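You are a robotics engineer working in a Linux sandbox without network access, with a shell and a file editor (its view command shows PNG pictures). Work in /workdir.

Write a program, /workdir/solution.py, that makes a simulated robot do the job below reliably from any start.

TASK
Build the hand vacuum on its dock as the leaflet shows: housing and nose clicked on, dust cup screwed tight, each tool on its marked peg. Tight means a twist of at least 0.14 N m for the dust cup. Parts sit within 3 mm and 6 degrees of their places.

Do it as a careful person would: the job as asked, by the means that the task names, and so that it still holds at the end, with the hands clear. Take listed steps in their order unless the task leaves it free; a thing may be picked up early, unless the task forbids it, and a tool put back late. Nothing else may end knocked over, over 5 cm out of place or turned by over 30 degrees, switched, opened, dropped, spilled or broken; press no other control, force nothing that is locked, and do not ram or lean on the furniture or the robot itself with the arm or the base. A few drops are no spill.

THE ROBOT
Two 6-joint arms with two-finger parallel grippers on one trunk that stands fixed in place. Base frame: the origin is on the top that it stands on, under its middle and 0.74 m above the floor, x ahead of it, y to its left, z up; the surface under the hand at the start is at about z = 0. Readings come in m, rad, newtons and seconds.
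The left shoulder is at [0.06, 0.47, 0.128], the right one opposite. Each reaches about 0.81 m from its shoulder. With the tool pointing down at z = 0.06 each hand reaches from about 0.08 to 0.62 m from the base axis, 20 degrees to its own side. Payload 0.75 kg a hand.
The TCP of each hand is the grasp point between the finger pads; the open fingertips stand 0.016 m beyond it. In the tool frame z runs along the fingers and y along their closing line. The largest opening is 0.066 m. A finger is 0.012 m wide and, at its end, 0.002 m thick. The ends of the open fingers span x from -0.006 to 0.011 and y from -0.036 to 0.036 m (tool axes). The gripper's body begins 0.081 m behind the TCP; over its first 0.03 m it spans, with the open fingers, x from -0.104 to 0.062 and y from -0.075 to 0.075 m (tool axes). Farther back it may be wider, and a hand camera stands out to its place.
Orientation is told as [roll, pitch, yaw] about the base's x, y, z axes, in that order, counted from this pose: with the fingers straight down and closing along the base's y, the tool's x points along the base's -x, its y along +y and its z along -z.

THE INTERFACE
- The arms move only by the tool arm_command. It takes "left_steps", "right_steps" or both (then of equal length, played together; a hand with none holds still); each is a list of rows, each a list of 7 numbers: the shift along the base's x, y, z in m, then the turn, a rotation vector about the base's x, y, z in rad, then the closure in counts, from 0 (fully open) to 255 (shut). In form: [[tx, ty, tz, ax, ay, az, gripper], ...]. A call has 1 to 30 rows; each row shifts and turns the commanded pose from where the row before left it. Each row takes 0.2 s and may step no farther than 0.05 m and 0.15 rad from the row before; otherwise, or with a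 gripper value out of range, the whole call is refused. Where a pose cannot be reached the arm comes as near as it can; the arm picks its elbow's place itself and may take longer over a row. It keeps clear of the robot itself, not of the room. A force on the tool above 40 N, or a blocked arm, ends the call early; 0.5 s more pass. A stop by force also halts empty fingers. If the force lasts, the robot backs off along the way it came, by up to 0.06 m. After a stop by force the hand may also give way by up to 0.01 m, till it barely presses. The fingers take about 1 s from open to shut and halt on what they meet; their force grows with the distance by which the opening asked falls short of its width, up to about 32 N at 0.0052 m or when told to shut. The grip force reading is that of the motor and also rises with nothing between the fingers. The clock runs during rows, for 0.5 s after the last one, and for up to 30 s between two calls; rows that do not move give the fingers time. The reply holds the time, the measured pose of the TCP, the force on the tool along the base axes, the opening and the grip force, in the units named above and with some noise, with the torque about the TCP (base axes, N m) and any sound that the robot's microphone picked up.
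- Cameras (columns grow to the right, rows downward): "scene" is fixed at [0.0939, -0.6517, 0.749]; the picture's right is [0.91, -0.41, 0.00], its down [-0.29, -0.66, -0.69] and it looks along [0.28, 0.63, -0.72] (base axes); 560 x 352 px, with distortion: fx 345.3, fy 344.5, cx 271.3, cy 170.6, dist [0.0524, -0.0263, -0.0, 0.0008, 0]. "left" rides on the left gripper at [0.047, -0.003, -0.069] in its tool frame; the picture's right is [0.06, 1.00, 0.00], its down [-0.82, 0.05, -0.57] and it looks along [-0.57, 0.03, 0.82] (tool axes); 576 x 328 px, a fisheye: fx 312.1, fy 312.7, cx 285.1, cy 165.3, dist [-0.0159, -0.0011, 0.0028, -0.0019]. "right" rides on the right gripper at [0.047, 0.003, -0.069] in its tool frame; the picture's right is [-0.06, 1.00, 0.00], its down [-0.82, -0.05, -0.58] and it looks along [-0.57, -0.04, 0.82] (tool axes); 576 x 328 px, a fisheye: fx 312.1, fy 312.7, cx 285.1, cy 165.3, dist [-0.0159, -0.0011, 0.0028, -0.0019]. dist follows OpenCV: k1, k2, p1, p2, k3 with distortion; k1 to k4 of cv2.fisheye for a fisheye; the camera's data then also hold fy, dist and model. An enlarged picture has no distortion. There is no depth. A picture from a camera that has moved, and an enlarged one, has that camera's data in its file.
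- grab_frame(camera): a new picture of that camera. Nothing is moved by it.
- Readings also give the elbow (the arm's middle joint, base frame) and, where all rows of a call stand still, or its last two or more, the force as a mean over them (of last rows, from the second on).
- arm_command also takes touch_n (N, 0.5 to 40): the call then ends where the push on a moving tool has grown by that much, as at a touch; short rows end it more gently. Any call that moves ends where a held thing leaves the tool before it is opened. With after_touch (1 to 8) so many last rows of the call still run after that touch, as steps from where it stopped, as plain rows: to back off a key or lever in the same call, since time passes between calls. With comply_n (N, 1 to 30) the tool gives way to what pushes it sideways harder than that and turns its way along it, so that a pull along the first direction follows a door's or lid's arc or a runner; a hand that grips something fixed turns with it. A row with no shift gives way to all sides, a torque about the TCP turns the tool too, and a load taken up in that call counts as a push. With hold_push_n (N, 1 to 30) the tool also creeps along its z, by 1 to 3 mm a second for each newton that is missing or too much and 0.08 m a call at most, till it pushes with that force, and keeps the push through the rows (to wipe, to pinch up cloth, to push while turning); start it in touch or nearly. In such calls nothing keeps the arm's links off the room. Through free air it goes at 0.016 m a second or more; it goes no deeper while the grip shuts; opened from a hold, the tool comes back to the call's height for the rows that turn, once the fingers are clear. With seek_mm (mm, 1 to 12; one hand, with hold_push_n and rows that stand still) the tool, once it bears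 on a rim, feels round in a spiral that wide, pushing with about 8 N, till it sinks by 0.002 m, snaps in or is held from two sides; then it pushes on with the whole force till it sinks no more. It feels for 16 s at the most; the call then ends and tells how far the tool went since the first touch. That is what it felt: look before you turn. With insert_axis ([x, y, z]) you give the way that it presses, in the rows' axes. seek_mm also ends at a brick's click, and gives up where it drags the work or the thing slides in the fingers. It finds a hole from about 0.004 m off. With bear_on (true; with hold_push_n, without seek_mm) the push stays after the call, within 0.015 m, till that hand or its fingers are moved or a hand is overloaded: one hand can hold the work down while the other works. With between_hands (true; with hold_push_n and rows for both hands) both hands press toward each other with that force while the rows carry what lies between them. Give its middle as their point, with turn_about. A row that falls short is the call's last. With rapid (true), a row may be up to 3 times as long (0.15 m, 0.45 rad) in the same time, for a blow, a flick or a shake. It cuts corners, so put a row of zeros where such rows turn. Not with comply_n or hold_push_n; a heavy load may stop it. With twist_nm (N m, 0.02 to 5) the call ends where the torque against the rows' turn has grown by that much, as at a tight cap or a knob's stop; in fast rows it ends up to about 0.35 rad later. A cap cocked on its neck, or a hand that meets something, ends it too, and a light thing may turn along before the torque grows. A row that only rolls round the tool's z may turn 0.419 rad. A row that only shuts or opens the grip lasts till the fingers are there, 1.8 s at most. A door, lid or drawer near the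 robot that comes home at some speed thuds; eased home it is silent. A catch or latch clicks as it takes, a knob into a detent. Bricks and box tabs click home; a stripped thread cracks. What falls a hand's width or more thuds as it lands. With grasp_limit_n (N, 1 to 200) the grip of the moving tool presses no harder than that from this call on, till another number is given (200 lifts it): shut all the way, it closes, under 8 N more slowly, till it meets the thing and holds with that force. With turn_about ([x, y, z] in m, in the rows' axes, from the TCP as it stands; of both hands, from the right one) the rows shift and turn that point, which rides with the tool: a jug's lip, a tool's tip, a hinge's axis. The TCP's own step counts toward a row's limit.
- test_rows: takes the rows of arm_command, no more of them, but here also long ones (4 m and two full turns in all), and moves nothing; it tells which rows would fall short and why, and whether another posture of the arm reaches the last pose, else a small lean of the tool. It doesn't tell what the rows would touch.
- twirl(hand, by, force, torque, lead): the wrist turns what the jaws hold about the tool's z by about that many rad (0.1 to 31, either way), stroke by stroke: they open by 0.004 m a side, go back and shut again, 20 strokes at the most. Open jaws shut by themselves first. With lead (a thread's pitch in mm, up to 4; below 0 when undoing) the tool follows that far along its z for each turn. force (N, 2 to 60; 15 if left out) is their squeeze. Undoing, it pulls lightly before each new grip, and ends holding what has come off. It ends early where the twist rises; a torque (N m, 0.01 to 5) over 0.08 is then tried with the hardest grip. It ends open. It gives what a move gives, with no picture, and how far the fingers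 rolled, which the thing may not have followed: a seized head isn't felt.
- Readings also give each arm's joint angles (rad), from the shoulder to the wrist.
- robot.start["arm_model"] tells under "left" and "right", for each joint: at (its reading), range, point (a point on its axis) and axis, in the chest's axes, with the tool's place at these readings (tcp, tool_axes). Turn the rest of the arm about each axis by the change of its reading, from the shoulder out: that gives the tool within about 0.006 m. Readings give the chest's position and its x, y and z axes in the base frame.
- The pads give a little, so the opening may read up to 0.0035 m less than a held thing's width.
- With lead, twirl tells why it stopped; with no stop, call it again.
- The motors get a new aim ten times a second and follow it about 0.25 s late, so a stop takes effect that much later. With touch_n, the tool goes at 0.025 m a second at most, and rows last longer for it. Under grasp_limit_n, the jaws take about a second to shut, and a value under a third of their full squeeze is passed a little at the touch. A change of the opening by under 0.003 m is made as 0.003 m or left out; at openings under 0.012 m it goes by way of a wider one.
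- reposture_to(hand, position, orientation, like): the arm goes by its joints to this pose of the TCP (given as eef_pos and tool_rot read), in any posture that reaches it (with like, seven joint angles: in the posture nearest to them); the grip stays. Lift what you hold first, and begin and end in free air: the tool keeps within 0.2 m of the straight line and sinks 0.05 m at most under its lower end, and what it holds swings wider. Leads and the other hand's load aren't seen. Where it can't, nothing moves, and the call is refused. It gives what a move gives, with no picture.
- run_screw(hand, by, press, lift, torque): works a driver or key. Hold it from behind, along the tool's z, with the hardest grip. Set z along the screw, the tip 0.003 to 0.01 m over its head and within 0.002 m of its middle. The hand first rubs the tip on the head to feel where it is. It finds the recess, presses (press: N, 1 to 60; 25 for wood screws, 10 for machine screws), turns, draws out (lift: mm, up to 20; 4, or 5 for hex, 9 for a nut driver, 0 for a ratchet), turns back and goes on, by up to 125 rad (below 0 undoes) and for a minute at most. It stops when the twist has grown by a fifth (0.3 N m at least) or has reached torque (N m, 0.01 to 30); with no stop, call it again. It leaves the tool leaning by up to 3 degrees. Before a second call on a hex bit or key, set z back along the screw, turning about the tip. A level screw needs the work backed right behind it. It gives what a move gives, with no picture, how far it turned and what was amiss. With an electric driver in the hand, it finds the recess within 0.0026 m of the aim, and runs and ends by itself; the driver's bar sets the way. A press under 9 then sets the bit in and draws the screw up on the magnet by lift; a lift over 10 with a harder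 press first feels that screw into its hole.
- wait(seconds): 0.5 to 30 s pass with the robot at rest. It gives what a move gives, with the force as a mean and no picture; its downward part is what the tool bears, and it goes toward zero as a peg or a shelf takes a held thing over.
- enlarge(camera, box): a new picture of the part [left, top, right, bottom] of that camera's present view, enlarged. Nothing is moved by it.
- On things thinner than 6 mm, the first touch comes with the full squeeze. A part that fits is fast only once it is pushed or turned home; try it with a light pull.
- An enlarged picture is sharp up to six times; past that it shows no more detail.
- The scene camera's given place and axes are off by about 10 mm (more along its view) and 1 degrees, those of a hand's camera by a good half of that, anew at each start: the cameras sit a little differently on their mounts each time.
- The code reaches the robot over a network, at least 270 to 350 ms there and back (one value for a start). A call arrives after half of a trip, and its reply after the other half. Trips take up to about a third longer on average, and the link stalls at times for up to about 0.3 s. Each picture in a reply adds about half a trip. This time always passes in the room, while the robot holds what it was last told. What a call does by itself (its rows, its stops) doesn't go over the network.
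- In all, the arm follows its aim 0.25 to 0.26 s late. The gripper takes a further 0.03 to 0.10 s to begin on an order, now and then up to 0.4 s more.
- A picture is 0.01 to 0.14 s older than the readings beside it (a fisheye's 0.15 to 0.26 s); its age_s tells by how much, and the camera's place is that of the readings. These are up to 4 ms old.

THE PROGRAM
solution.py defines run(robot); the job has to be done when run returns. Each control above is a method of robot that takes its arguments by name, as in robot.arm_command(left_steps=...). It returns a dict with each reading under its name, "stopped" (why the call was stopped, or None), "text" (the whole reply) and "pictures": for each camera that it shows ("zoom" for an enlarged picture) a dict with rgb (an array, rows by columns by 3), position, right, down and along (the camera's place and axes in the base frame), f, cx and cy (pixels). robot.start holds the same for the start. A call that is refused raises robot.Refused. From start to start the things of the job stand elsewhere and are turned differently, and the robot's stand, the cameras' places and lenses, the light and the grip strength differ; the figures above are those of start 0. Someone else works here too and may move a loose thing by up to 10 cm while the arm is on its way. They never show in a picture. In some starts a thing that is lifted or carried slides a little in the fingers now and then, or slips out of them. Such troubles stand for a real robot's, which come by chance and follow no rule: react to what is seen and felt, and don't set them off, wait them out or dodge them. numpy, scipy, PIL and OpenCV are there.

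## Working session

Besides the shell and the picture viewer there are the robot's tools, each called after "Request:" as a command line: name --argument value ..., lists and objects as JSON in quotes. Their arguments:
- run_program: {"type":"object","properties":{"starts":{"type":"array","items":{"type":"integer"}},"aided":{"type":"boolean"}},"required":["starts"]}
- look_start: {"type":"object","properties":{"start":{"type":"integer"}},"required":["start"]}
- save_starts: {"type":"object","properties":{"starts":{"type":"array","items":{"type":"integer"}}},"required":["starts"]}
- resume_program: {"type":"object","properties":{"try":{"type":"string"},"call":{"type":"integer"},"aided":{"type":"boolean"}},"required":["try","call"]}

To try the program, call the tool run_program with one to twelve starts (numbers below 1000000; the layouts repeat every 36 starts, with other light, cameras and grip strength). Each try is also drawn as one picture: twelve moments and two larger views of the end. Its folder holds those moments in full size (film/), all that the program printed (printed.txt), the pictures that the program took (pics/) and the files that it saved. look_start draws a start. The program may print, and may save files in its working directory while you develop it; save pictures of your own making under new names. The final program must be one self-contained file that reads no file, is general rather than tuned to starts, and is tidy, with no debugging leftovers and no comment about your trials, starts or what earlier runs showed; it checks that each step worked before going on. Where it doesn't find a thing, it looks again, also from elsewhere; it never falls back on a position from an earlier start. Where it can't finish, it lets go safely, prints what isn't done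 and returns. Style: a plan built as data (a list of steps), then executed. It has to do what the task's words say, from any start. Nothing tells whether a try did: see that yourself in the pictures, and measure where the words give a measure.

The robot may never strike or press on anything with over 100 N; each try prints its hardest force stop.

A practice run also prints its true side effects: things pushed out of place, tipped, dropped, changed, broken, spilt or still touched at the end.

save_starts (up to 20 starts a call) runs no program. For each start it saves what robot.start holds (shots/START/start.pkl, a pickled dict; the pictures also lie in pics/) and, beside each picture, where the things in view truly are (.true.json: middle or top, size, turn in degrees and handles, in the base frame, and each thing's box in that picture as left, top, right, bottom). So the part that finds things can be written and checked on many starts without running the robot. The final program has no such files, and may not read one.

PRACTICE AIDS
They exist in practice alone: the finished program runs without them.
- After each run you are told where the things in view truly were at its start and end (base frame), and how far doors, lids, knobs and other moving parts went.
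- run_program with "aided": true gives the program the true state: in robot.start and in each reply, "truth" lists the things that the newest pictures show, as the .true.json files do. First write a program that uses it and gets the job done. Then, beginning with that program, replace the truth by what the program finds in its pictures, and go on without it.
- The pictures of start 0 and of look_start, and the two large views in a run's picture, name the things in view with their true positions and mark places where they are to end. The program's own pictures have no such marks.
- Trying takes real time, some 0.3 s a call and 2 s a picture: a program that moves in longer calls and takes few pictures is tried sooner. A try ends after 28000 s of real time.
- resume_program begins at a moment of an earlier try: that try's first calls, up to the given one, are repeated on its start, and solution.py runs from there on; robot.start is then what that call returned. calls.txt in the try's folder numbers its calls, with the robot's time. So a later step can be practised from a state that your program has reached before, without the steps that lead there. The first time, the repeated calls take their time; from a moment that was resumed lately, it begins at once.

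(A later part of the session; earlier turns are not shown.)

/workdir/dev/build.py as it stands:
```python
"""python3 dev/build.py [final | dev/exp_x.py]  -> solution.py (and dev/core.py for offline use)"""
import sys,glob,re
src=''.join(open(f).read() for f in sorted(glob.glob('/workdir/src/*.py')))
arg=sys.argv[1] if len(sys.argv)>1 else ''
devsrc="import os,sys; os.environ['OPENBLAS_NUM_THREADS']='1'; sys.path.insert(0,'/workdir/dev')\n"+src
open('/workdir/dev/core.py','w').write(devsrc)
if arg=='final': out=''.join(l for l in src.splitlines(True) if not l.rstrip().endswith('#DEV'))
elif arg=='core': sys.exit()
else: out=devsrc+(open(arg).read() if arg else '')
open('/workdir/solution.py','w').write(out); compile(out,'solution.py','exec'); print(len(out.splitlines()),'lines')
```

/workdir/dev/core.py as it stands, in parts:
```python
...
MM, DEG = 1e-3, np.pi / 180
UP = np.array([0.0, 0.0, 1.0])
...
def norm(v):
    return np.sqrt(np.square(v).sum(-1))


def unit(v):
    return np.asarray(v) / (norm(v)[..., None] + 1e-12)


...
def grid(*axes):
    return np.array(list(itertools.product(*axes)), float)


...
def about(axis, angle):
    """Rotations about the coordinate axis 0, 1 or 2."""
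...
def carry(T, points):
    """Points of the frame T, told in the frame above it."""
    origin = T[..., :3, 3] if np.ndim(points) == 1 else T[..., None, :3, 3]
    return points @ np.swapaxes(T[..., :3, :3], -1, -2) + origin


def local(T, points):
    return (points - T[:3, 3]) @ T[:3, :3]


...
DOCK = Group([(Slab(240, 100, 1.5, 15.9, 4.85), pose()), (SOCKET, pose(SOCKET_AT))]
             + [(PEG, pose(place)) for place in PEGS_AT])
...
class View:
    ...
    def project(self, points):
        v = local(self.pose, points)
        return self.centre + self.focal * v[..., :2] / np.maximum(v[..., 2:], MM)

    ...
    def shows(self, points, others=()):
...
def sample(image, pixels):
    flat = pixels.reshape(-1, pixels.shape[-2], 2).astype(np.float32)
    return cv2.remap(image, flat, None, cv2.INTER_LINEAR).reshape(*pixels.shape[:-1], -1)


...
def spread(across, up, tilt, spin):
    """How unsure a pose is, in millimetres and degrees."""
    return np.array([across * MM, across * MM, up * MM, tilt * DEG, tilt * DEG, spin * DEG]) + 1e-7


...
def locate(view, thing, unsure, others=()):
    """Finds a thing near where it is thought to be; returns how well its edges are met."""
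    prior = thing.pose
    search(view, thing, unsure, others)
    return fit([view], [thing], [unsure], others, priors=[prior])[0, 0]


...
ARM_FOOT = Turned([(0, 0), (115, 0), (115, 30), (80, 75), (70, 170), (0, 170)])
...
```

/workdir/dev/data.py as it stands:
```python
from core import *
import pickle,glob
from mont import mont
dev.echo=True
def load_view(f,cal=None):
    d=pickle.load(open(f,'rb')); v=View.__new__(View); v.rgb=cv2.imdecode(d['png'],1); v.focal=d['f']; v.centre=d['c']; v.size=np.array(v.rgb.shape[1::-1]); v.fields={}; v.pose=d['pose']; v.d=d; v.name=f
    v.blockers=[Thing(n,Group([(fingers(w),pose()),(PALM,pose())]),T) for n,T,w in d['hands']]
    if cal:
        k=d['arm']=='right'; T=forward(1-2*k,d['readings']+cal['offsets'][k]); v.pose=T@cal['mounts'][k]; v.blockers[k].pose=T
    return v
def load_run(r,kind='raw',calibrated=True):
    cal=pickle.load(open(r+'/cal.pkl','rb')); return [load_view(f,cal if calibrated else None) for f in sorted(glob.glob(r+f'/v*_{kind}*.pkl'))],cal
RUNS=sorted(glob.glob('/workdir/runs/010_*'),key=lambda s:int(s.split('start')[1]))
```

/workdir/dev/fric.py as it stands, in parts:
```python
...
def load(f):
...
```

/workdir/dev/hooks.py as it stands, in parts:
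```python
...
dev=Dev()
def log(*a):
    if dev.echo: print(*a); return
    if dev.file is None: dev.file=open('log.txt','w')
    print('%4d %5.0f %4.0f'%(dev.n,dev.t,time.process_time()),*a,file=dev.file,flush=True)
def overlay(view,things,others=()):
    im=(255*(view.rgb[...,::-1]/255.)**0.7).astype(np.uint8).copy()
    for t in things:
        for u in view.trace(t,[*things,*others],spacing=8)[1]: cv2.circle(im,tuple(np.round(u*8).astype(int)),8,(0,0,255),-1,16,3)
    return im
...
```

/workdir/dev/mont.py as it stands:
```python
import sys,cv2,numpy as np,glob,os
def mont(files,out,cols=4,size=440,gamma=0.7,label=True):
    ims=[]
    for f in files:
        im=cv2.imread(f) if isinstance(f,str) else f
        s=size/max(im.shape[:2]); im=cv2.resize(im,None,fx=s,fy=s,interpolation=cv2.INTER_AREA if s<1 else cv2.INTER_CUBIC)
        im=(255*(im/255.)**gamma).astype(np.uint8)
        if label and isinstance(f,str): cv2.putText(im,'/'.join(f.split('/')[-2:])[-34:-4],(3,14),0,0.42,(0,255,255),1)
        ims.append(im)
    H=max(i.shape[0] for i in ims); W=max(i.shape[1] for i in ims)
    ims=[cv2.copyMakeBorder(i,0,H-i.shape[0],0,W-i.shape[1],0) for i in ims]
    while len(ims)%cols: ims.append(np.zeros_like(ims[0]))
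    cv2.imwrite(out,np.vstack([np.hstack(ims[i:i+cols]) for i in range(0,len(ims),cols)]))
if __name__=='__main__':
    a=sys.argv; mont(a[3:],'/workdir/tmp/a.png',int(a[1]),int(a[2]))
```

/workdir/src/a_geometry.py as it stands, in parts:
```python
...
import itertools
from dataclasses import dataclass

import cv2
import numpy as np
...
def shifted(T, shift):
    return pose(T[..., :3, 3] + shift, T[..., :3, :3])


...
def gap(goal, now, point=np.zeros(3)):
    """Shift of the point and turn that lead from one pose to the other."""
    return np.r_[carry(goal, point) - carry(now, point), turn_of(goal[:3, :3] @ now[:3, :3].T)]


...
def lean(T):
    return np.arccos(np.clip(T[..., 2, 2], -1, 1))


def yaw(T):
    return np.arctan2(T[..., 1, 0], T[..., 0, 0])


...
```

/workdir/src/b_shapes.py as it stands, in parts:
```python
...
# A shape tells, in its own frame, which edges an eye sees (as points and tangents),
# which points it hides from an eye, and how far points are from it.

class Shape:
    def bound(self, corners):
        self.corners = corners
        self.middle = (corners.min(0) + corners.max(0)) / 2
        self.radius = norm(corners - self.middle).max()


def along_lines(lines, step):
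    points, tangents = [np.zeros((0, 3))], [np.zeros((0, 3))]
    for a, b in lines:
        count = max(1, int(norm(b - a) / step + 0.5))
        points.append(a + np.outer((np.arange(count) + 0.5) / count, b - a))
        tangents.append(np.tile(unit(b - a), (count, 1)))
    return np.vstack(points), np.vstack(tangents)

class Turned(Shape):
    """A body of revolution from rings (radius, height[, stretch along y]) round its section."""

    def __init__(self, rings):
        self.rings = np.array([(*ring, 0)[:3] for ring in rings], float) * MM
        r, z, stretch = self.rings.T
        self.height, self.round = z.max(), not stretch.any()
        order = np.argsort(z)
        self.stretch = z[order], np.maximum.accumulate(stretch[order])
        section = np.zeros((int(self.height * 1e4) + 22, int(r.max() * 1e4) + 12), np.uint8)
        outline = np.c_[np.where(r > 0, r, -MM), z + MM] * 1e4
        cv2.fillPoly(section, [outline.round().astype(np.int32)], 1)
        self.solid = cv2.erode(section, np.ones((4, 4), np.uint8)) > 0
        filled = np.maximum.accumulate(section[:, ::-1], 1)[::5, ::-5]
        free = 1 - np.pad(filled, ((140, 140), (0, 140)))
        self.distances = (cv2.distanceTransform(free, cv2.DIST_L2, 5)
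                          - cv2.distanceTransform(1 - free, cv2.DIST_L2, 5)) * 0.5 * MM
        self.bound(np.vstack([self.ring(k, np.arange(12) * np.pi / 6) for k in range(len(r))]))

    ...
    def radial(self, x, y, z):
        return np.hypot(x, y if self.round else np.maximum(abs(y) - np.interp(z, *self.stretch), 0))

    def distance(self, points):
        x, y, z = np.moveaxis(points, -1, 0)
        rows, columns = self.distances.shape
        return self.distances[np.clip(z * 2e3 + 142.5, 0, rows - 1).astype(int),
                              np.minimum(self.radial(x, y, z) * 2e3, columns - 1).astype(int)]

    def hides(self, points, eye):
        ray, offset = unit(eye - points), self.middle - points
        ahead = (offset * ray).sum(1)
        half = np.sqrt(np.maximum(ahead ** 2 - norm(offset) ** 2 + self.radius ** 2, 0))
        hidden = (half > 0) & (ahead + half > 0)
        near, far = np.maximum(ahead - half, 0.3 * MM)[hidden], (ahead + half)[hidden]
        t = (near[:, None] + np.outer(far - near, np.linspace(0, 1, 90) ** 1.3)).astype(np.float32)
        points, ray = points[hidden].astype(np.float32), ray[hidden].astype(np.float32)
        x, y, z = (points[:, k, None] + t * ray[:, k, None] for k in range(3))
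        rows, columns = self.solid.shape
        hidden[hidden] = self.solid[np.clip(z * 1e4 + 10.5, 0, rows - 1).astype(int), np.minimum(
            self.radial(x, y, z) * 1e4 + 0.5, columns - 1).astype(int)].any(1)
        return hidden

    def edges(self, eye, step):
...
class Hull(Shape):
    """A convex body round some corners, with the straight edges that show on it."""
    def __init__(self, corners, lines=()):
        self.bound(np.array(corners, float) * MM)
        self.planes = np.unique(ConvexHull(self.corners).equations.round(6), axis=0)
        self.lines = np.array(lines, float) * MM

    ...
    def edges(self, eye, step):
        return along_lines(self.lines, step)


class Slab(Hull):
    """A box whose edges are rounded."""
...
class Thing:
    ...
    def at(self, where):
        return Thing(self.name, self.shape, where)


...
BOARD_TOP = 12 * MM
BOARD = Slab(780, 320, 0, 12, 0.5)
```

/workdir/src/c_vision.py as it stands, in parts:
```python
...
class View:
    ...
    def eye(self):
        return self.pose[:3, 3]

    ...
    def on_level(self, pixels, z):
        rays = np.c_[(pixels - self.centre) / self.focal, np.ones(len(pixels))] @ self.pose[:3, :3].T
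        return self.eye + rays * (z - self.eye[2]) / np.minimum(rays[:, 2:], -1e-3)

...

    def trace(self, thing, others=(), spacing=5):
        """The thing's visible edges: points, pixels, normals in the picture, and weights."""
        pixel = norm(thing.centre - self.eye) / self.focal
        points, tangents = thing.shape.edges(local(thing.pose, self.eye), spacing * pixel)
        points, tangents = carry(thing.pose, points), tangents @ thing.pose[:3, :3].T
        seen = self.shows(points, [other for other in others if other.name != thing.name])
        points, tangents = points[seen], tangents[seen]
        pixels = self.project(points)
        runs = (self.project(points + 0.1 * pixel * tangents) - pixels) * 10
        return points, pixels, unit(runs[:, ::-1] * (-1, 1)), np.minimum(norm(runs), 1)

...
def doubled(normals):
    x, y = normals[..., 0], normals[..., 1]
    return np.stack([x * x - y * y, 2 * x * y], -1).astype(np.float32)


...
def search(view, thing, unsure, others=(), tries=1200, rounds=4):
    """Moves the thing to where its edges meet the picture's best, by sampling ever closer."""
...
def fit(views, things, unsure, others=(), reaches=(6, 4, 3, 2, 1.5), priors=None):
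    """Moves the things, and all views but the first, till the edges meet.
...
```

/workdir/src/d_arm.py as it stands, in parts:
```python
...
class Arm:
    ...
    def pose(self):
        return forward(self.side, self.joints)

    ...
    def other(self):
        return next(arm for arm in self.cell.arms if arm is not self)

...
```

View /workdir/tmp/a.png

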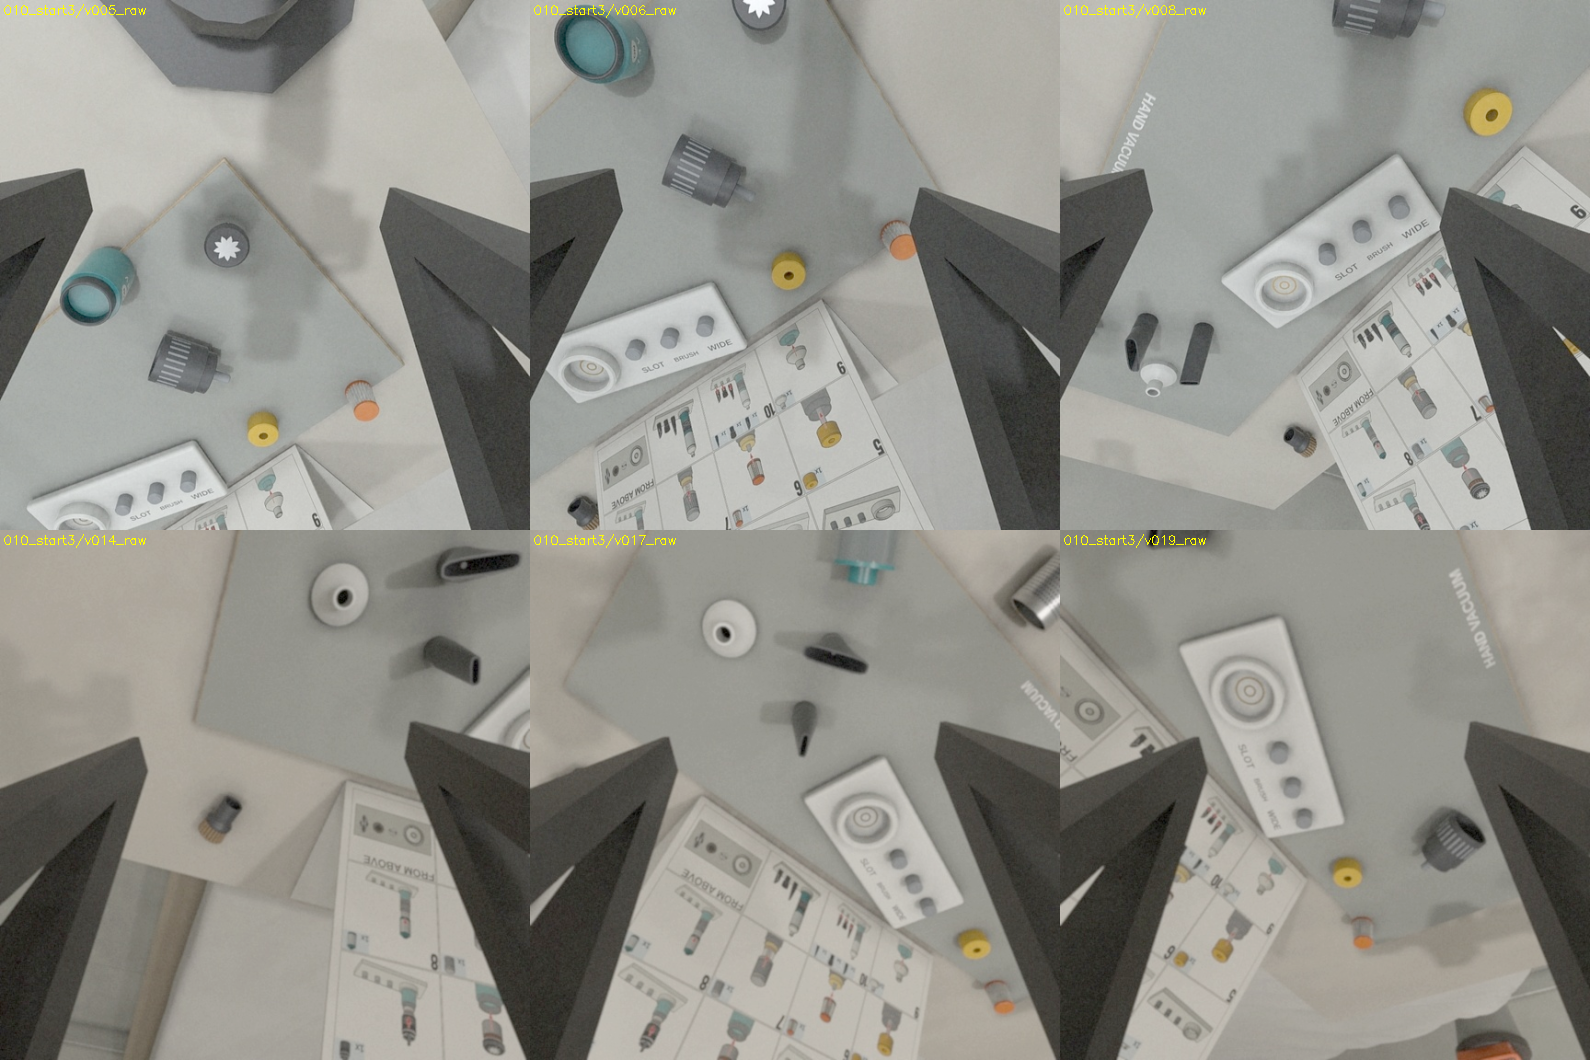

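```bash
cd /workdir && python3 - <<'E'
import re
p='src/b_shapes.py'; s=open(p).read()
s=s.replace('''class Shape:
    def bound(self, corners):
        self.corners = corners
        self.middle = (corners.min(0) + corners.max(0)) / 2
        self.radius = norm(corners - self.middle).max()
''','''class Shape:
    def bound(self, corners):
        self.corners = corners
        self.middle = (corners.min(0) + corners.max(0)) / 2
        self.radius = norm(corners - self.middle).max()

    def blocks(self):
        """Corners of the convex pieces that cover the shape."""
        return [self.corners]

    def sketch(self, eye):
        """A few edge points with their tangents, and a few painted spots with their paints."""
        return *self.edges(eye, self.radius / 11), np.zeros((0, 3)), np.zeros(0, int)
''')
s=s.replace('''    def __init__(self, rings):
        self.rings =''','''    def __init__(self, rings, paints=()):
        self.paints, self.sketches = paints, {}
        self.rings =''')
s=s.replace('''        x, y, z = (points[:, k, None] + t * ray[:, k, None] for k in range(3))
        rows, columns = self.solid.shape
        hidden[hidden] = self.solid[np.clip(z * 1e4 + 10.5, 0, rows - 1).astype(int), np.minimum(
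            self.radial(x, y, z) * 1e4 + 0.5, columns - 1).astype(int)].any(1)
        return hidden
''','''        hidden[hidden] = self.fills(*(points[:, k, None] + t * ray[:, k, None] for k in range(3))).any(1)
        return hidden

    def fills(self, x, y, z):
        rows, columns = self.solid.shape
        return self.solid[np.clip(z * 1e4 + 10.5, 0, rows - 1).astype(int),
                          np.minimum(self.radial(x, y, z) * 1e4 + 0.5, columns - 1).astype(int)]

    def sketch(self, eye):
        sight = unit(eye - self.middle)
        heading = np.arctan2(sight[1], sight[0])
        key = round(np.arccos(sight[2]) / 0.12), 0 if self.round else round(heading / 0.2)
        if key not in self.sketches:
            axes = about(2, key[1] * 0.2) @ about(1, key[0] * 0.12)
            across = np.arange(-self.radius, self.radius, SPOT)
            rays = np.insert(grid(across, across), 2, 0, 1)[:, None] + np.outer(
                np.linspace(self.radius, -self.radius, 120), UP)
            rays = self.middle + rays @ axes.T
            hits = self.fills(*np.moveaxis(rays, -1, 0))
            spots = rays[hits.any(1), hits.argmax(1)[hits.any(1)]]
            tops, names = zip(*self.paints)
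            paints = np.array([PAINTS.index(name) for name in names])[np.searchsorted(tops, spots[:, 2] / MM)]
            self.sketches[key] = *self.edges(self.middle + 0.4 * axes[:, 2], SPOT), spots, paints
        *vectors, paints = self.sketches[key]
        return *(v @ about(2, -heading * self.round) for v in vectors), paints
''')
s=s.replace('''    def distance(self, points):
        return np.min([shape''','''    def blocks(self):
        return [carry(T, block) for shape, T in self.members for block in shape.blocks()]

    def distance(self, points):
        return np.min([shape''')
s=s.replace('''# which points it hides from an eye, and how far points are from it.
''','''# which points it hides from an eye, and how far points are from it.

PAINTS = ['plain', 'dark', 'white', 'teal', 'yellow', 'orange', 'tan']
SPOT = 6 * MM

''')
s=s.replace('''BOARD = Slab(780, 320, 0, 12, 0.5)
''','''BOARD = Slab(320, 780, 0, 12, 0.5)
CARD = [(96.5, 210, 265), (-96.5, 210, 0), (-96.5, -210, 0), (96.5, -210, 265)]
LEAFLET = Hull(CARD + [(30, 210, 0), (30, -210, 0)], list(zip(CARD, CARD[1:])))

# The parts stand on z = 0. Each has its rings, and its paints up to some heights.
PARTS = {
    'battery handle': Turned(
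        [(0, 0), (23, 0), (25, 2), (25, 58), (21.5, 58), (21.5, 68.8), (20.5, 70), (19.7, 70),
         (18.5, 68.8), (18.5, 58), (18.5, 45.5), (0, 45.5)], [(58, 'teal'), (99, 'dark')]),
    'fan motor': Turned(
        [(0, 0), (16.5, 0), (18, 1.5), (18, 22), (18, 30.2), (20.5, 30.2), (20.5, 36), (18.5, 38), (0, 38)],
        [(22, 'plain'), (30, 'tan'), (99, 'dark')]),
    'motor housing': Turned(
        [(23.2, 0), (25, 0), (25, 48), (22, 48), (22, 59), (19.3, 59), (19.3, 48), (5, 48), (5, 80),
         (3.3, 82), (0, 82), (0, 44), (22, 44), (22, 1.2)], [(59, 'dark'), (99, 'plain')]),
    'foam filter': Turned(
        [(6.5, 0), (17.4, 0), (18.6, 1.1), (18.6, 20.9), (17.4, 22), (5.5, 22), (5.5, 1.1)], [(99, 'yellow')]),
    'pleated filter': Turned(
        [(7, 0), (16.5, 0), (16.5, 4), (15.9, 4), (13.9, 32), (14.5, 32), (14.5, 35), (13.5, 36), (0, 36),
         (0, 20), (5.5, 20), (5.5, 1.5)], [(4, 'orange'), (32, 'plain'), (99, 'orange')]),
    'mesh shroud': Turned(
        [(20.6, 0), (21.4, 0), (21.4, 50), (19.4, 52), (0, 52), (0, 50), (19.4, 50), (19.4, 1.2)],
        [(99, 'plain')]),
    'dust cup': Turned(
        [(22.4, 0), (25, 0), (25, 11.8), (25, 72), (25, 75), (12, 75), (12, 85.8), (10.8, 87), (9, 87),
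         (9, 72), (22.4, 72)], [(12, 'teal'), (72, 'plain'), (99, 'teal')]),
    'nose cone': Turned(
        [(12.8, 0), (24, 0), (24, 8), (20, 12.5), (9.5, 22), (9.5, 35.2), (8.7, 36), (7, 36), (7, 12.5),
         (12.1, 12.5), (12.1, 0.9)], [(99, 'white')]),
    'slot nozzle': Turned(
        [(11, 0), (13, 0), (13, 24), (4.1, 85, 7.1), (2.4, 85, 7.1), (10, 24), (10, 1)], [(99, 'dark')]),
    'dusting brush': Turned(
        [(11, 0), (13, 0), (13, 24), (17, 30), (17, 34), (16.2, 34), (17, 52), (10, 52), (10, 24), (10, 1)],
        [(34, 'dark'), (99, 'tan')]),
    'wide nozzle': Turned(
        [(11, 0), (13, 0), (13, 24), (6.2, 58, 22), (4.6, 58, 22), (10, 24), (10, 1)], [(99, 'dark')]),
}
''')
open(p,'w').write(s)
E
python3 dev/build.py core && cat > dev/gt.py <<'E'
# ground-truth poses of the parts in the survey runs (truth centre + search over headings in the close-up)
from data import *
import sys
out={}
for r in RUNS:
    raw,cal=load_run(r); T=cal['truth']; res={}
    for f in glob.glob(r+'/v*_close*.pkl'):
        v=load_view(f,cal); name=f.split('close_')[1][:-4].replace('_',' '); t=T[name]; sh=PARTS[name]
        tilt=t.get('tilt',0) or 0; best=None
        heads=np.arange(12)*np.pi/6 if tilt>8 and tilt<170 else [0]
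        spins=[0] if sh.round else ([0,np.pi/2] if tilt>45 and tilt<170 else np.arange(6)*np.pi/6)
        for h in heads:
            for sp in spins:
                R=about(2,h)@about(1,tilt*DEG)@about(2,sp); c=sh.corners@R.T; mid=(c.min(0)+c.max(0))/2
                th=Thing(name,sh,pose(np.array(t['centre'])-mid,R))
                sc=locate(v,th,spread(6,2,3 if len(heads)==1 else 6,12))
                if best is None or sc>best[0]: best=(sc,th)
        res[name]=(best[1].pose,best[0]); cv2.imwrite('/workdir/tmp/gt_%s_%s.jpg'%(r.split('start')[1],name.split()[0]),overlay(v,[best[1]]))
    print(r[-7:],{k.split()[0]:round(v[1],2) for k,v in res.items()},flush=True); out[r]=res
pickle.dump(out,open('/workdir/tmp/gt.pkl','wb'))
E
cd dev && time python3 gt.py | sed 's/np.float64//g'
```

```text
Traceback (most recent call last):
  File "/workdir/dev/gt.py", line 18, in <module>
    res[name]=(best[1].pose,best[0]); cv2.imwrite('/workdir/tmp/gt_%s_%s.jpg'%(r.split('start')[1],name.split()[0]),overlay(v,[best[1]]))
                                                                                                                    ^^^^^^^
NameError: name 'overlay' is not defined

real	0m1.151s
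user	0m0.939s
sys	0m0.108s
```

```bash
cd /workdir/dev && sed -i 's/^from mont import mont/from mont import mont\nfrom hooks import overlay/' data.py && time python3 gt.py | sed 's/np.float64//g; s/[(){}'"'"']//g'
```

```text
_start3 slot: 0.58, mesh: 0.37, foam: 0.6, wide: 0.39, battery: 0.5, dust: 0.43, pleated: 0.47, dusting: 0.4, nose: 0.49, fan: 0.5, motor: 0.43
_start6 slot: 0.59, mesh: 0.45, wide: 0.44, motor: 0.45, foam: 0.67, fan: 0.51, battery: 0.53, dust: 0.43, pleated: 0.51, dusting: 0.29, nose: 0.51
_start7 fan: 0.41, slot: 0.47, mesh: 0.52, foam: 0.62, wide: 0.48, battery: 0.5, pleated: 0.46, dust: 0.56, motor: 0.42, dusting: 0.41, nose: 0.51
start10 foam: 0.59, slot: 0.6, pleated: 0.38, motor: 0.41, mesh: 0.46, fan: 0.51, wide: 0.44, dust: 0.55, battery: 0.51, dusting: 0.29, nose: 0.53
start14 dust: 0.51, mesh: 0.47, dusting: 0.27, pleated: 0.44, foam: 0.58, wide: 0.36, battery: 0.52, slot: 0.62, motor: 0.41, nose: 0.5, fan: 0.58
start17 slot: 0.51, mesh: 0.46, dusting: 0.3, foam: 0.61, dust: 0.48, battery: 0.47, wide: 0.39, pleated: 0.37, nose: 0.4, fan: 0.43, motor: 0.41
start21 fan: 0.37, slot: 0.46, mesh: 0.42, wide: 0.41, foam: 0.61, dust: 0.48, pleated: 0.48, battery: 0.45, motor: 0.42, dusting: 0.28, nose: 0.5
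start25 fan: 0.51, slot: 0.47, mesh: 0.38, foam: 0.56, motor: 0.39, battery: 0.47, wide: 0.41, dust: 0.39, pleated: 0.45, dusting: 0.45, nose: 0.48
start26 dusting: 0.28, foam: 0.58, slot: 0.6, dust: 0.42, battery: 0.49, fan: 0.52, mesh: 0.48, pleated: 0.63, wide: 0.4, motor: 0.36, nose: 0.52
start28 slot: 0.63, mesh: 0.5, dusting: 0.31, foam: 0.61, wide: 0.57, fan: 0.51, dust: 0.52, pleated: 0.48, battery: 0.49, nose: 0.48, motor: 0.42
start29 dusting: 0.28, fan: 0.54, nose: 0.49, slot: 0.44, mesh: 0.5, foam: 0.58, wide: 0.42, pleated: 0.56, dust: 0.48, battery: 0.53, motor: 0.4
start35 dusting: 0.39, fan: 0.41, nose: 0.55, mesh: 0.39, slot: 0.61, foam: 0.59, battery: 0.48, wide: 0.42, dust: 0.54, pleated: 0.36, motor: 0.41
real	1m4.751s
user	0m54.166s
sys	0m1.575s
```

```bash
cd /workdir/dev && cat > colstat.py <<'E'
from data import *
gt=pickle.load(open('/workdir/tmp/gt.pkl','rb'))
S={}
for r in RUNS:
    raw,cal=load_run(r); T=cal['truth']; b=T['hand vacuum board']['centre']
    things=[Thing(n,PARTS[n],p) for n,(p,s) in gt[r].items()]; dock=Thing('dock',DOCK,cal['dock'])
    G=grid(b[0]+np.arange(-.15,.15,.01),b[1]+np.arange(-.38,.38,.01),[.012]); TB=grid(np.arange(.1,.5,.01),np.arange(-.55,.55,.01),[0]); TB=TB[(abs(TB[:,0]-b[0])>.18)|(abs(TB[:,1]-b[1])>.41)]
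    for v in raw:
        L=cv2.GaussianBlur(np.log(v.rgb.astype(np.float32)+8),(0,0),1.0)
        g=G[v.shows(G,things+[dock])]
        if len(g)<30: continue
        px=sample(L,v.project(g)); ref=np.median(px,0); S.setdefault('board',[]).append(px[::7]-ref); S.setdefault('ref',[]).append(ref[None])
        g=TB[v.shows(TB,things)]
        if len(g)>7: S.setdefault('table',[]).append(sample(L,v.project(g))[::7]-ref)
        for t in things:
            _,_,sp,pa=t.shape.sketch(local(t.pose,v.eye)); sp=carry(t.pose,sp); ok=v.shows(sp,[o for o in things if o is not t])
            if ok.sum()<5: continue
            px=sample(L,v.project(sp[ok]))-ref
            for k in set(pa[ok]): S.setdefault(PAINTS[k]+' '+t.name.split()[0],[]).append(px[pa[ok]==k])
for k in sorted(S):
    x=np.vstack(S[k]); f=np.c_[x.mean(1),x[:,0]-x[:,1],x[:,1]-x[:,2]]
    print('%-16s'%k,*[np.percentile(f[:,i],[3,20,50,80,97]).round(2) for i in range(3)])
E
python3 colstat.py
```

```text
board            [-0.41 -0.1  -0.    0.03  0.07] [-0.01 -0.   -0.    0.    0.01] [-0.01 -0.01 -0.    0.01  0.02]
dark battery     [-1.89 -1.46 -1.09 -0.76 -0.08] [-0.76 -0.46 -0.16 -0.05  0.03] [-0.11 -0.08 -0.06 -0.04  0.01]
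dark dusting     [-1.97 -1.35 -1.14 -0.84 -0.24] [-0.03 -0.01  0.01  0.06  0.19] [-0.08 -0.05 -0.02  0.03  0.18]
dark fan         [-1.16 -0.9  -0.61 -0.14  0.7 ] [-0.02 -0.    0.01  0.02  0.13] [-0.08 -0.07 -0.06 -0.02  0.08]
dark motor       [-2.23 -1.22 -0.89 -0.58 -0.2 ] [-0.04 -0.01 -0.    0.01  0.05] [-0.09 -0.07 -0.06 -0.02  0.02]
dark slot        [-1.47 -1.27 -1.13 -0.89 -0.15] [-0.04 -0.02 -0.    0.01  0.04] [-0.07 -0.05 -0.03 -0.01  0.02]
dark wide        [-2.18 -1.41 -1.16 -0.85 -0.19] [-0.05 -0.02 -0.    0.02  0.05] [-0.11 -0.06 -0.03 -0.01  0.03]
orange pleated   [-0.91 -0.5  -0.34 -0.22 -0.04] [0.1  0.42 0.67 0.74 0.79] [0.03 0.24 0.47 0.64 0.89]
plain dust       [-0.54 -0.41 -0.29 -0.21 -0.03] [-0.34 -0.08 -0.06 -0.04 -0.  ] [-0.07 -0.06 -0.05 -0.03 -0.  ]
plain fan        [-0.91 -0.61 -0.39 -0.18  0.38] [-0.02 -0.    0.01  0.06  0.33] [-0.06 -0.01  0.    0.03  0.26]
plain mesh       [-0.8  -0.47 -0.24  0.06  0.86] [-0.02 -0.01  0.01  0.02  0.06] [-0.07 -0.04 -0.02 -0.    0.03]
plain motor      [-1.06 -0.48 -0.23 -0.07  0.02] [-0.03 -0.02 -0.01 -0.01  0.02] [-0.09 -0.08 -0.08 -0.06 -0.  ]
plain pleated    [-0.68 -0.38 -0.22 -0.06  0.27] [0.02 0.03 0.05 0.18 0.47] [-0.01  0.    0.01  0.07  0.32]
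ref              [4.5  4.58 4.64 4.73 4.89] [-0.09 -0.06 -0.04 -0.01  0.03] [-0.    0.02  0.05  0.07  0.1 ]
table            [-1.06 -0.04  0.19  0.25  0.3 ] [0.02 0.05 0.06 0.06 0.07] [-0.04  0.03  0.03  0.04  0.05]
tan dusting      [-1.57 -1.05 -0.73 -0.43 -0.08] [0.09 0.2  0.24 0.26 0.31] [0.06 0.18 0.25 0.3  0.38]
tan fan          [-1.33 -1.07 -0.86 -0.48 -0.12] [-0.01  0.07  0.27  0.46  0.57] [-0.05  0.02  0.18  0.42  0.62]
teal battery     [-1.21 -0.87 -0.64 -0.37 -0.03] [-0.93 -0.71 -0.47 -0.21 -0.02] [-0.09 -0.07 -0.04 -0.02  0.01]
teal dust        [-1.24 -0.84 -0.52 -0.3  -0.07] [-1.01 -0.82 -0.6  -0.35 -0.05] [-0.08 -0.07 -0.06 -0.03  0.01]
white nose       [-0.44  0.06  0.27  0.41  0.49] [0.   0.01 0.01 0.02 0.03] [-0.03 -0.02 -0.02 -0.01  0.02]
yellow foam      [-1.03 -0.71 -0.31 -0.09 -0.03] [0.16 0.28 0.29 0.31 0.38] [0.36 0.95 1.08 1.16 1.34]
```

```bash
cd /workdir && python3 - <<'E'
p='src/b_shapes.py'; s=open(p).read()
s=s.replace('''    def blocks(self):
        """Corners of the convex pieces that cover the shape."""
        return [self.corners]

''','').replace('''    def blocks(self):
        return [carry(T, block) for shape, T in self.members for block in shape.blocks()]

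''','')
s=s.replace('''PAINTS = ['plain', 'dark', 'white', 'teal', 'yellow', 'orange', 'tan']
''','''PAINTS = {  # ranges of brightness, red over green and green over blue, as logarithms against the board
    'plain': [(-0.8, 1.5), (-0.15, 0.15), (-0.2, 0.15)],
    'dark': [(-9, -0.6), (-0.2, 0.15), (-0.2, 0.15)],
    'white': [(0.1, 1.5), (-0.06, 0.04), (-0.1, 0.05)],
    'teal': [(-9, 0.3), (-9, -0.16), (-0.3, 0.1)],
    'yellow': [(-9, 0.4), (0.1, 0.48), (0.55, 9)],
    'orange': [(-9, 0.4), (0.42, 9), (0.1, 1.1)],
    'tan': [(-9, -0.2), (0.14, 0.55), (0.1, 0.6)]}
''').replace("PAINTS.index(name)","list(PAINTS).index(name)")
open(p,'w').write(s)
p='src/c_vision.py'; s=open(p).read()
s=s.replace('''    def trace(self, thing''','''    def open_ground(self, things):
        """A mask of the pixels that show neither a hand nor one of the things."""
        columns, rows = self.size // 6
        pixels = (grid(range(rows), range(columns))[:, ::-1] + 0.5) * self.size / (columns, rows)
        seen = self.shows(self.on_level(np.clip(pixels, 4, self.size - 5), -6 * MM), things)
        mask = cv2.erode(seen.reshape(rows, columns).astype(np.float32), np.ones((3, 3)))
        return cv2.resize(mask, tuple(self.size))

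    @cached_property
    def unhidden(self):
        return self.open_ground(())

    @cached_property
    def paints(self):
        """How well each pixel has each paint (0 to 1), with the board's grey for a measure."""
        image = cv2.GaussianBlur(np.log(self.rgb.astype(np.float32) + 8), (0, 0), 1.0)[::2, ::2]
        ground = grid(np.arange(0.2, 0.48, 0.015), np.arange(-0.36, 0.37, 0.015), [BOARD_TOP])
        ground = self.project(ground[self.shows(ground)]) / 2
        grey = sample(image, ground) if len(ground) > 25 else image[self.unhidden[::2, ::2] > 0.5] - 0.18
        red, green, blue = np.moveaxis(image - np.median(grey, 0), -1, 0)
        traits = (red + green + blue) / 3, red - green, green - blue
        return np.array([np.min([np.clip(0.5 + np.minimum(trait - low, high - trait) / soft, 0, 1)
                                 for trait, (low, high), soft in zip(traits, ranges, (0.3, 0.04, 0.08))], 0)
                         for ranges in PAINTS.values()], np.float32)

    def trace(self, thing''')
open(p,'w').write(s)
p='src/a_geometry.py'; s=open(p).read()
s=s.replace("from dataclasses import dataclass\n","from dataclasses import dataclass\nfrom functools import cached_property\n")
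open(p,'w').write(s)
E
cat > src/g_finding.py <<'E'


# ---------------------------------------------------------------- finding things

def evidence(view, things, shifts=np.zeros((1, 3)), blur=0):
    """How much the picture speaks for each thing at each shift, counted in spots."""
    edges = np.dstack([view.field(blur) * view.unhidden[..., None], view.unhidden])
    tones = (2 * view.paints - 1) * view.unhidden[::2, ::2]
    tones[0] = np.minimum(tones[0], 0) / 2
    rows, tones = tones.shape[1], np.vstack(tones)
    lens = np.c_[np.diag([view.focal] * 3)[:, :2], np.r_[view.centre, 1]] @ view.pose[:3, :3].T
    moves, scores = (lens @ shifts.T).astype(np.float32)[:, :, None], []
    for thing in things:
        points, tangents, spots, paints = thing.shape.sketch(local(thing.pose, view.eye))
        points, count = carry(thing.pose, np.vstack([points, spots])), len(points)
        runs = view.project(points[:count] + 1e-4 * tangents @ thing.pose[:3, :3].T) - view.project(points[:count])
        weights = np.minimum(norm(runs) * norm(thing.centre - view.eye) / view.focal * 1e4, 1).astype(np.float32)
        x, y, z = moves + (lens @ (points - view.eye).T).astype(np.float32)[:, None]
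        x, y = x / np.maximum(z, MM), y / np.maximum(z, MM)
        found, wanted = cv2.remap(edges, x[:, :count], y[:, :count], cv2.INTER_LINEAR), -doubled(unit(runs))
        agree = np.clip(found[..., 0] * wanted[:, 0] + found[..., 1] * wanted[:, 1], 0, 1)
        scores.append((agree - 0.25 * found[..., 2]) @ weights)
        if len(spots):
            row = np.where(abs(y[:, count:] - rows) < rows - 2, y[:, count:] / 2 + paints * rows, -9)
            scores[-1] += 0.5 * cv2.remap(tones, x[:, count:] / 2, row.astype(np.float32), cv2.INTER_LINEAR).sum(1)
    return np.array(scores)


def level_grid(across, along, step):
    return grid(np.arange(-across, across + 1e-6, step), np.arange(-along, along + 1e-6, step), [0])


def best_guesses(things, shifts, scores, count):
    """The things that score best, each at its best shift."""
    return [things[k].at(shifted(things[k].pose, shifts[scores[k].argmax()]))
            for k in np.argsort(-scores.max(1))[:count]]


def find_dock(views):
    """The dock as it shows best in one of the views, which may yet be some degrees off."""
    shifts, found = level_grid(0.2, 0.2, 0.008), []
    for view in views:
        middle = view.on_level(view.size[None] / 2, BOARD_TOP)[0]
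        turned = [Thing('dock', DOCK, pose(middle, about(2, angle))) for angle in np.arange(18) * np.pi / 18]
        scores = evidence(view, turned, shifts, blur=8)
        for guess in best_guesses(turned, shifts, scores, 1):
            for half_turn in (0, np.pi):
                dock = guess.at(guess.pose @ pose(axes=about(2, half_turn)))
                locate(view, dock, spread(8, 18, 3, 5))
                found.append((evidence(view, [dock]).item(), view, dock))
    log('dock guesses', np.round([f[0] for f in found], 1))  #DEV
    return max(found, key=lambda entry: entry[0])


def find_upright(views, name, shape, middle, across, along):
    """A big thing that stands about square to the robot, somewhere round the middle."""
    thing = Thing(name, shape, pose(middle))
    for reach, step, blur in ((1, 8 * MM, 8), (0.1, 2 * MM, 2)):
        shifts = level_grid(across * reach, along * reach, step)
        turned = [thing.at(thing.pose @ pose(axes=about(2, k * step / shape.radius))) for k in range(-3, 4)]
        scores = sum(evidence(view, turned, shifts, blur) for view in views)
        thing, = best_guesses(turned, shifts, scores, 1)
    log(name, thing.pose[:3, 3], yaw(thing.pose) / DEG, scores.max())  #DEV
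    return thing, scores.max()


def resting(name, axes, spot, board):
    """The part with these axes, its middle over the spot, on the board or on the table."""
    shape = PARTS[name]
    corners = (shape.corners - shape.middle) @ axes.T
    floor = BOARD_TOP * (board.shape.distance(local(board.pose, np.r_[spot[:2], BOARD_TOP / 2])) < 0)
    return Thing(name, shape, pose(np.r_[spot[:2], floor - corners[:, 2].min()] - axes @ shape.middle, axes))


def attitudes(name):
    """Axes of the part as it may stand, lean or lie."""
    spins = [0] if PARTS[name].round else np.arange(6) * np.pi / 6
    lying = (115 if name == 'nose cone' else 90) * DEG
    ways = [*grid([0], (0, np.pi), spins), *grid(np.arange(6) * np.pi / 3, [18 * DEG], spins[::3]),
            *grid(np.arange(20) * np.pi / 10, [lying], spins[:1])]
    return [about(2, heading) @ about(1, tilt) @ about(2, spin) for heading, tilt, spin in ways]


def odd_spots(views, known):
    """Spots on the table where the views agree on colours or bent edges, the oddest first."""
    shape = 150, 262
    spots = grid(np.arange(shape[0]) * 5 + 20, np.arange(shape[1]) * 5 - 655, [28]) * MM
    votes, voters = np.zeros((2, len(spots)))
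    for view in views:
        mask = view.open_ground(known)[::2, ::2]
        field = cv2.resize(view.field(0), mask.shape[::-1], interpolation=cv2.INTER_AREA)
        colour = np.max([view.paints[1], *view.paints[3:]], 0)
        layers = np.dstack([field, norm(field), colour, np.ones_like(mask)]) * mask[..., None]
        layers = cv2.GaussianBlur(layers, (0, 0), 0.007 * view.focal / view.eye[2])
        odd = 3 * (layers[..., 2] - norm(layers[..., :2])) + layers[..., 3]
        vote, voter = sample(np.dstack([odd, layers[..., 4]]) * mask[..., None],
                             view.project(spots).reshape(*shape, 2) / 2).reshape(-1, 2).T
        votes, voters = votes + vote, voters + voter
    odd = (votes / (voters + 0.3)).reshape(shape)
    peaks = np.flatnonzero((odd == cv2.dilate(odd, np.ones((9, 9)))) & (odd > 0.08))
    peaks = peaks[np.argsort(-odd.ravel()[peaks])]
    dev.odd = odd  #DEV
    return spots[peaks], odd.ravel()[peaks]


def overlap(thing, others):
    """How deep the thing reaches into any of the others."""
    points = carry(thing.pose, np.vstack([thing.shape.corners, thing.shape.middle]))
    return -min(other.shape.distance(local(other.pose, points)).min() for other in others)


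def explain(views, spot, names, known, board):
    """The parts that best explain what shows at the spot, each with its evidence."""
    around = spot + level_grid(0.03, 0.03, 0.02)
    worth = [view.shows(around, known).mean() ** 3 * unit(view.eye - spot)[2] / norm(view.eye - spot) for view in views]
    views = [views[k] for k in np.argsort(worth)[::-1][:3] if worth[k] > 0.2 * max(worth)]
    things = [resting(name, axes, spot, board) for name in names for axes in attitudes(name)]
    shifts = level_grid(0.028, 0.028, 0.004)
    scores = sum(evidence(view, things, shifts, blur=4) for view in views[:2])
    found = []
    for guess in best_guesses(things, shifts, scores, 5) if views else ():
        thing = resting(guess.name, guess.pose[:3, :3], guess.centre, board)
        unsure = spread(3, 4, 8, 10)
        search(views[0], thing, unsure, known, tries=500, rounds=2)
        poses = [view.pose for view in views]
        fit(views, [thing], [unsure], known, reaches=(5, 3, 2))
        if overlap(thing, known) < 10 * MM:
            found.append((np.mean([evidence(view, [thing]) for view in views]), thing))
        for view, own in zip(views, poses):
            view.pose = own
    return found


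def find_parts(views, names, known, board):
    """Finds as many of the named parts as it can. Also returns the odd spots that none explains."""
    found, sure, strange = [], [], []
    for spot, odd in list(zip(*odd_spots(views, known)))[:2 * len(names) + 6]:
        left = [name for name in names if name not in [thing.name for thing in sure]]
        if left and not any(thing.shape.distance(local(thing.pose, spot)) < 12 * MM for thing in sure):
            guesses = sorted(explain(views, spot, left, known + sure, board), key=lambda entry: -entry[0])
            log('  spot', spot[:2], round(odd, 2), [(t.name.split()[0], int(s), int(lean(t.pose) / DEG)) for s, t in guesses])  #DEV
            found += guesses
    chosen = []
    for score, thing in sorted(found, key=lambda entry: -entry[0]):
        if thing.name not in [other.name for other in chosen] and overlap(thing, known + chosen) < 10 * MM:
            chosen.append(thing)
            thing.score = score  #DEV
    return chosen
E
python3 dev/build.py core; cat > dev/t_find.py <<'E'
from data import *
import sys,time
gt=pickle.load(open('/workdir/tmp/gt.pkl','rb'))
mode=sys.argv[1]; sel=[int(a) for a in sys.argv[2:]]
for r in RUNS:
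    st=int(r.split('start')[1])
    if sel and st not in sel: continue
    dev.echo=True
    if mode=='dock':
        raw,cal=load_run(r,calibrated=False)
        for vs in (raw[:6],raw[6:]):
            t0=time.process_time(); sc,v,d=find_dock(vs); print(st,round(sc,1),(gap(d.pose,cal['dock'])*np.repeat([1e3,1/DEG],3)).round(0),round(time.process_time()-t0,1))
        continue
    raw,cal=load_run(r); T=cal['truth']; t0=time.process_time()
    board,s1=find_upright(raw,'board',BOARD,(0.33,0,0),0.06,0.14); leaf,s2=find_upright(raw,'leaflet',LEAFLET,board.pose[:3,3]+(0.28,0,0),0.06,0.14)
    print(st,(board.pose[:2,3]-T['hand vacuum board']['centre'][:2])*1e3,(leaf.pose[:2,3]-T['hand vacuum leaflet']['centre'][:2])*1e3,round(time.process_time()-t0,1))
    if mode=='big': continue
    known=[Thing('dock',DOCK,cal['dock']),leaf]+[Thing('foot', ARM_FOOT, pose((x, y, 0))) for x, y in ((0.06, 0.47), (0.06, -0.47), (-0.05, 0))]
    import core
    if not sel: core.log=lambda *a:None
    t0=time.process_time(); parts=find_parts(raw,list(PARTS),known,board); res=[]
    for n in PARTS:
        t=[p for p in parts if p.name==n]; g=Thing(n,PARTS[n],gt[r][n][0])
        if not t: res.append(n[:5]+' MISSING'); continue
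        t=t[0]; e=norm(t.centre-g.centre)*1e3; a=np.degrees(np.arccos(np.clip(t.pose[:3,2]@g.pose[:3,2],-1,1)))
        res.append('%s %d'%(n[:5],t.score)+(' BAD(%.0fmm %.0fdeg)'%(e,a) if e>5 or a>10 else ''))
    print('  ',', '.join(res),'| %.0f s'%(time.process_time()-t0),flush=True)
    if sel:
        mont([overlay(v,parts+[board,leaf]) for v in raw],'/workdir/tmp/a.png',4,400,gamma=1); cv2.imwrite('/workdir/tmp/b.png',cv2.resize(np.clip(dev.odd*400,0,255).astype(np.uint8)[::-1,::-1],None,fx=4,fy=4))
E
cd dev; python3 t_find.py dock; python3 t_find.py big
```

```text
dock guesses [ -4.   -8.7  17.3  -1.8  20.9   7.3 112.7  22.6  78.4  15.2 118.9  24. ]
3 118.9 [-14. -25.   5.  -3.   2.  -1.] 6.3
dock guesses [ 15.9 -15.8  -5.   -9.8  32.7   3.7 114.9  25.7   9.1   3.7 126.6  26.7]
3 126.6 [ 6.  5. -2.  2. -1. -2.] 6.4
dock guesses [ 16.3   2.1  14.5 -11.7  42.3   2.   41.8  -7.3  43.6   7.9  63.5  -5. ]
6 63.5 [73. 79.  1. -4. -5. 92.] 6.8
dock guesses [ -0.5  -4.3  23.    0.1  -1.7 -12.1   4.2  -0.5  38.8  -5.7  47.9   9.9]
6 47.9 [ -33.  127.  -15.   -3.   -3. -163.] 6.5
dock guesses [  6.2  -4.5   8.8   8.9  10.   12.3   7.1  -2.  110.1  26.6 117.7  26.8]
7 117.7 [ 6. -8.  2. -1. -0.  1.] 5.4
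dock guesses [ 10.1 -27.3   2.3  -3.3  35.9  -7.   64.2  22.9 111.3  25.1 136.6  21.7]
7 136.6 [-2.  4. -1.  2.  1. -3.] 5.9
dock guesses [ 7.7  1.2 19.6  8.  45.7  1.1 57.8 10.9 31.7 -0.3 64.7 18.3]
10 64.7 [68. 79. -2. -1.  0. 91.] 6.4
dock guesses [37.4  3.8 19.1 -3.7 24.8 14.1 21.5 -5.5 52.4 13.2 56.1  5.8]
10 56.1 [ 31. 120.  -2.   2.   1. 112.] 5.5
dock guesses [  6.4 -13.8   2.4 -22.4   5.9   2.8  -0.5 -14.3 108.9  22.1 116.1  25.4]
14 116.1 [  4. -32.  14.  -5.   1.   3.] 5.7
dock guesses [ 40.6  12.5  10.7  -3.4  46.1  -0.5 105.   17.7  98.7  24.4 135.1  23.2]
14 135.1 [22. 10.  3.  1. -3. -0.] 5.2
dock guesses [37.3  8.1 39.5 11.  35.5 -6.  48.5 -5.7 59.2  6.3  1.7 -7.1]
17 59.2 [56. 67. -8.  4. -1. 95.] 5.1
dock guesses [ 7.3 -6.8 10.6  6.6 15.2 10.7 12.3 12.2 44.2 -0.8 53.6 15.1]
17 53.6 [   9.  120.  -11.    3.   -5. -179.] 4.8
dock guesses [  5.2  -1.5   5.   -2.7  36.5  -1.9   2.4 -13.3  52.3  14.8  57.9  14.2]
21 57.9 [39. 52. -6. -2.  3. 91.] 4.5
dock guesses [10.3  0.4 11.2 -5.4 32.9 34.2 10.9 -4.  50.1 18.  61.1 21.2]
21 61.1 [73. 57. -3.  3. -6. 90.] 4.3
dock guesses [  2.5  -4.8  12.6  -0.   10.2  -3.9   4.9  -5.5  87.8  13.7 126.5  21.1]
25 126.5 [18. -6.  2.  0. -3. -0.] 5.1
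dock guesses [ 13.   12.7   6.   -1.6  11.    5.2  13.9  12.6 117.   21.1 127.   22.8]
25 127.0 [-23.   8.   5.   2.   3.   1.] 4.8
dock guesses [ 20.2 -12.1  16.5   7.7  29.6   4.1  51.8  -8.   68.    9.9  60.7  -8.2]
26 68.0 [82. 84. -4.  1. -3. 91.] 4.9
dock guesses [16.3 -6.2 -2.5 -4.2 11.9  0.9 10.9 -3.4 47.8 -4.3 55.4 -9.6]
26 55.4 [ 68.  95. -14.  -1.  -4.  91.] 4.5
dock guesses [22.3  3.5 -3.5  2.  42.1 -5.8  0.3 -8.5 48.  -4.2 53.3 -9.2]
28 53.3 [50. 53. -1. -4. -3. 89.] 3.4
dock guesses [12.1 16.4 33.1 -1.1 25.8 90.3  9.8 88.3 63.8 23.  64.2 21.1]
28 90.3 [ 36. -58.  10.  -4.   0.  -8.] 3.8
dock guesses [  7.4   8.9  24.7   8.8  32.9  19.7  37.  -10.7  57.4   9.   66.7   2.2]
29 66.7 [ 39. 124. -10.   1.  -4.  96.] 4.2
dock guesses [ 21.1  15.9   7.6  -0.6  30.5  82.4  21.1 103.   49.9   7.4  54.1  16. ]
29 103.0 [ 3.  5. -4.  1.  0. -2.] 4.5
dock guesses [ -1.6 -15.8  -3.9  -5.5  41.9   5.   10.3  -5.4  54.7   7.2  54.9  28.9]
35 54.9 [81. 76. 12.  3. -8. 92.] 3.9
dock guesses [ 25.1   4.3   9.1   9.4  31.2 102.9  13.3  -0.4  62.6  27.8  65.8  27.7]
35 102.9 [ 51. -39. -15.  -4.  -3.  -3.] 3.6
board [ 0.33  -0.026  0.   ] 0.27180968487875995 133.06575
leaflet [ 0.596 -0.024  0.   ] 1.2904496666939334 95.45636
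3 [-5.  4.] [-9.  6.] 1.5
board [0.34  0.018 0.   ] -0.27180968487875995 127.298744
leaflet [0.606 0.058 0.   ] 0.8602997777959555 89.57231
6 [ 5. -2.] [-8. -1.] 1.4
board [ 0.332 -0.028  0.   ] 0.27180968487875995 150.08394
leaflet [ 0.596 -0.026  0.   ] 0.0 113.85724
7 [-3.  2.] [-9.  4.] 1.3
board [ 0.334 -0.032  0.   ] -0.5436193697575199 155.70099
leaflet [ 0.6   -0.032  0.   ] 0.0 113.821915
10 [-1. -2.] [-5. -2.] 1.4
board [ 0.326 -0.026  0.   ] 0.27180968487875995 139.83905
leaflet [ 0.6   -0.014  0.   ] 1.2904496666939334 103.54541
14 [-9.  4.] [-5. 16.] 1.3
board [0.328 0.094 0.   ] 0.0 137.10135
leaflet [0.602 0.07  0.   ] -0.4301498888979777 98.89011
17 [-3.  3.] [-3.  0.] 1.3
board [ 0.33  -0.018  0.   ] 0.27180968487875995 120.350464
leaflet [ 0.604 -0.022  0.   ] 0.8602997777959555 113.597404
21 [2. 2.] [-1.  8.] 1.4
board [ 0.334 -0.032  0.   ] 0.2718096848787599 126.76408
leaflet [ 0.608 -0.05   0.   ] 0.4301498888979775 95.41174
25 [-1. -2.] [0. 8.] 1.4
board [ 0.336 -0.032  0.   ] -0.8154290546362799 138.95209
leaflet [ 0.602 -0.034  0.   ] -0.4301498888979777 109.95829
26 [ 1. -2.] [-3. -4.] 1.4
board [ 0.328 -0.026  0.   ] 1.6308581092725594 125.791115
leaflet [ 0.61  -0.014  0.   ] -0.4301498888979775 102.37352
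28 [4. 4.] [2. 9.] 1.3
board [ 0.342 -0.032  0.   ] -0.8154290546362799 137.7699
leaflet [ 0.608 -0.044  0.   ] -1.720599555591911 95.16253
29 [ 7. -2.] [  3. -14.] 1.4
board [ 0.332 -0.032  0.   ] 0.27180968487875995 127.11798
leaflet [ 0.602 -0.034  0.   ] 0.0 102.91335
35 [-3. -2.] [-3. -4.] 1.3
```

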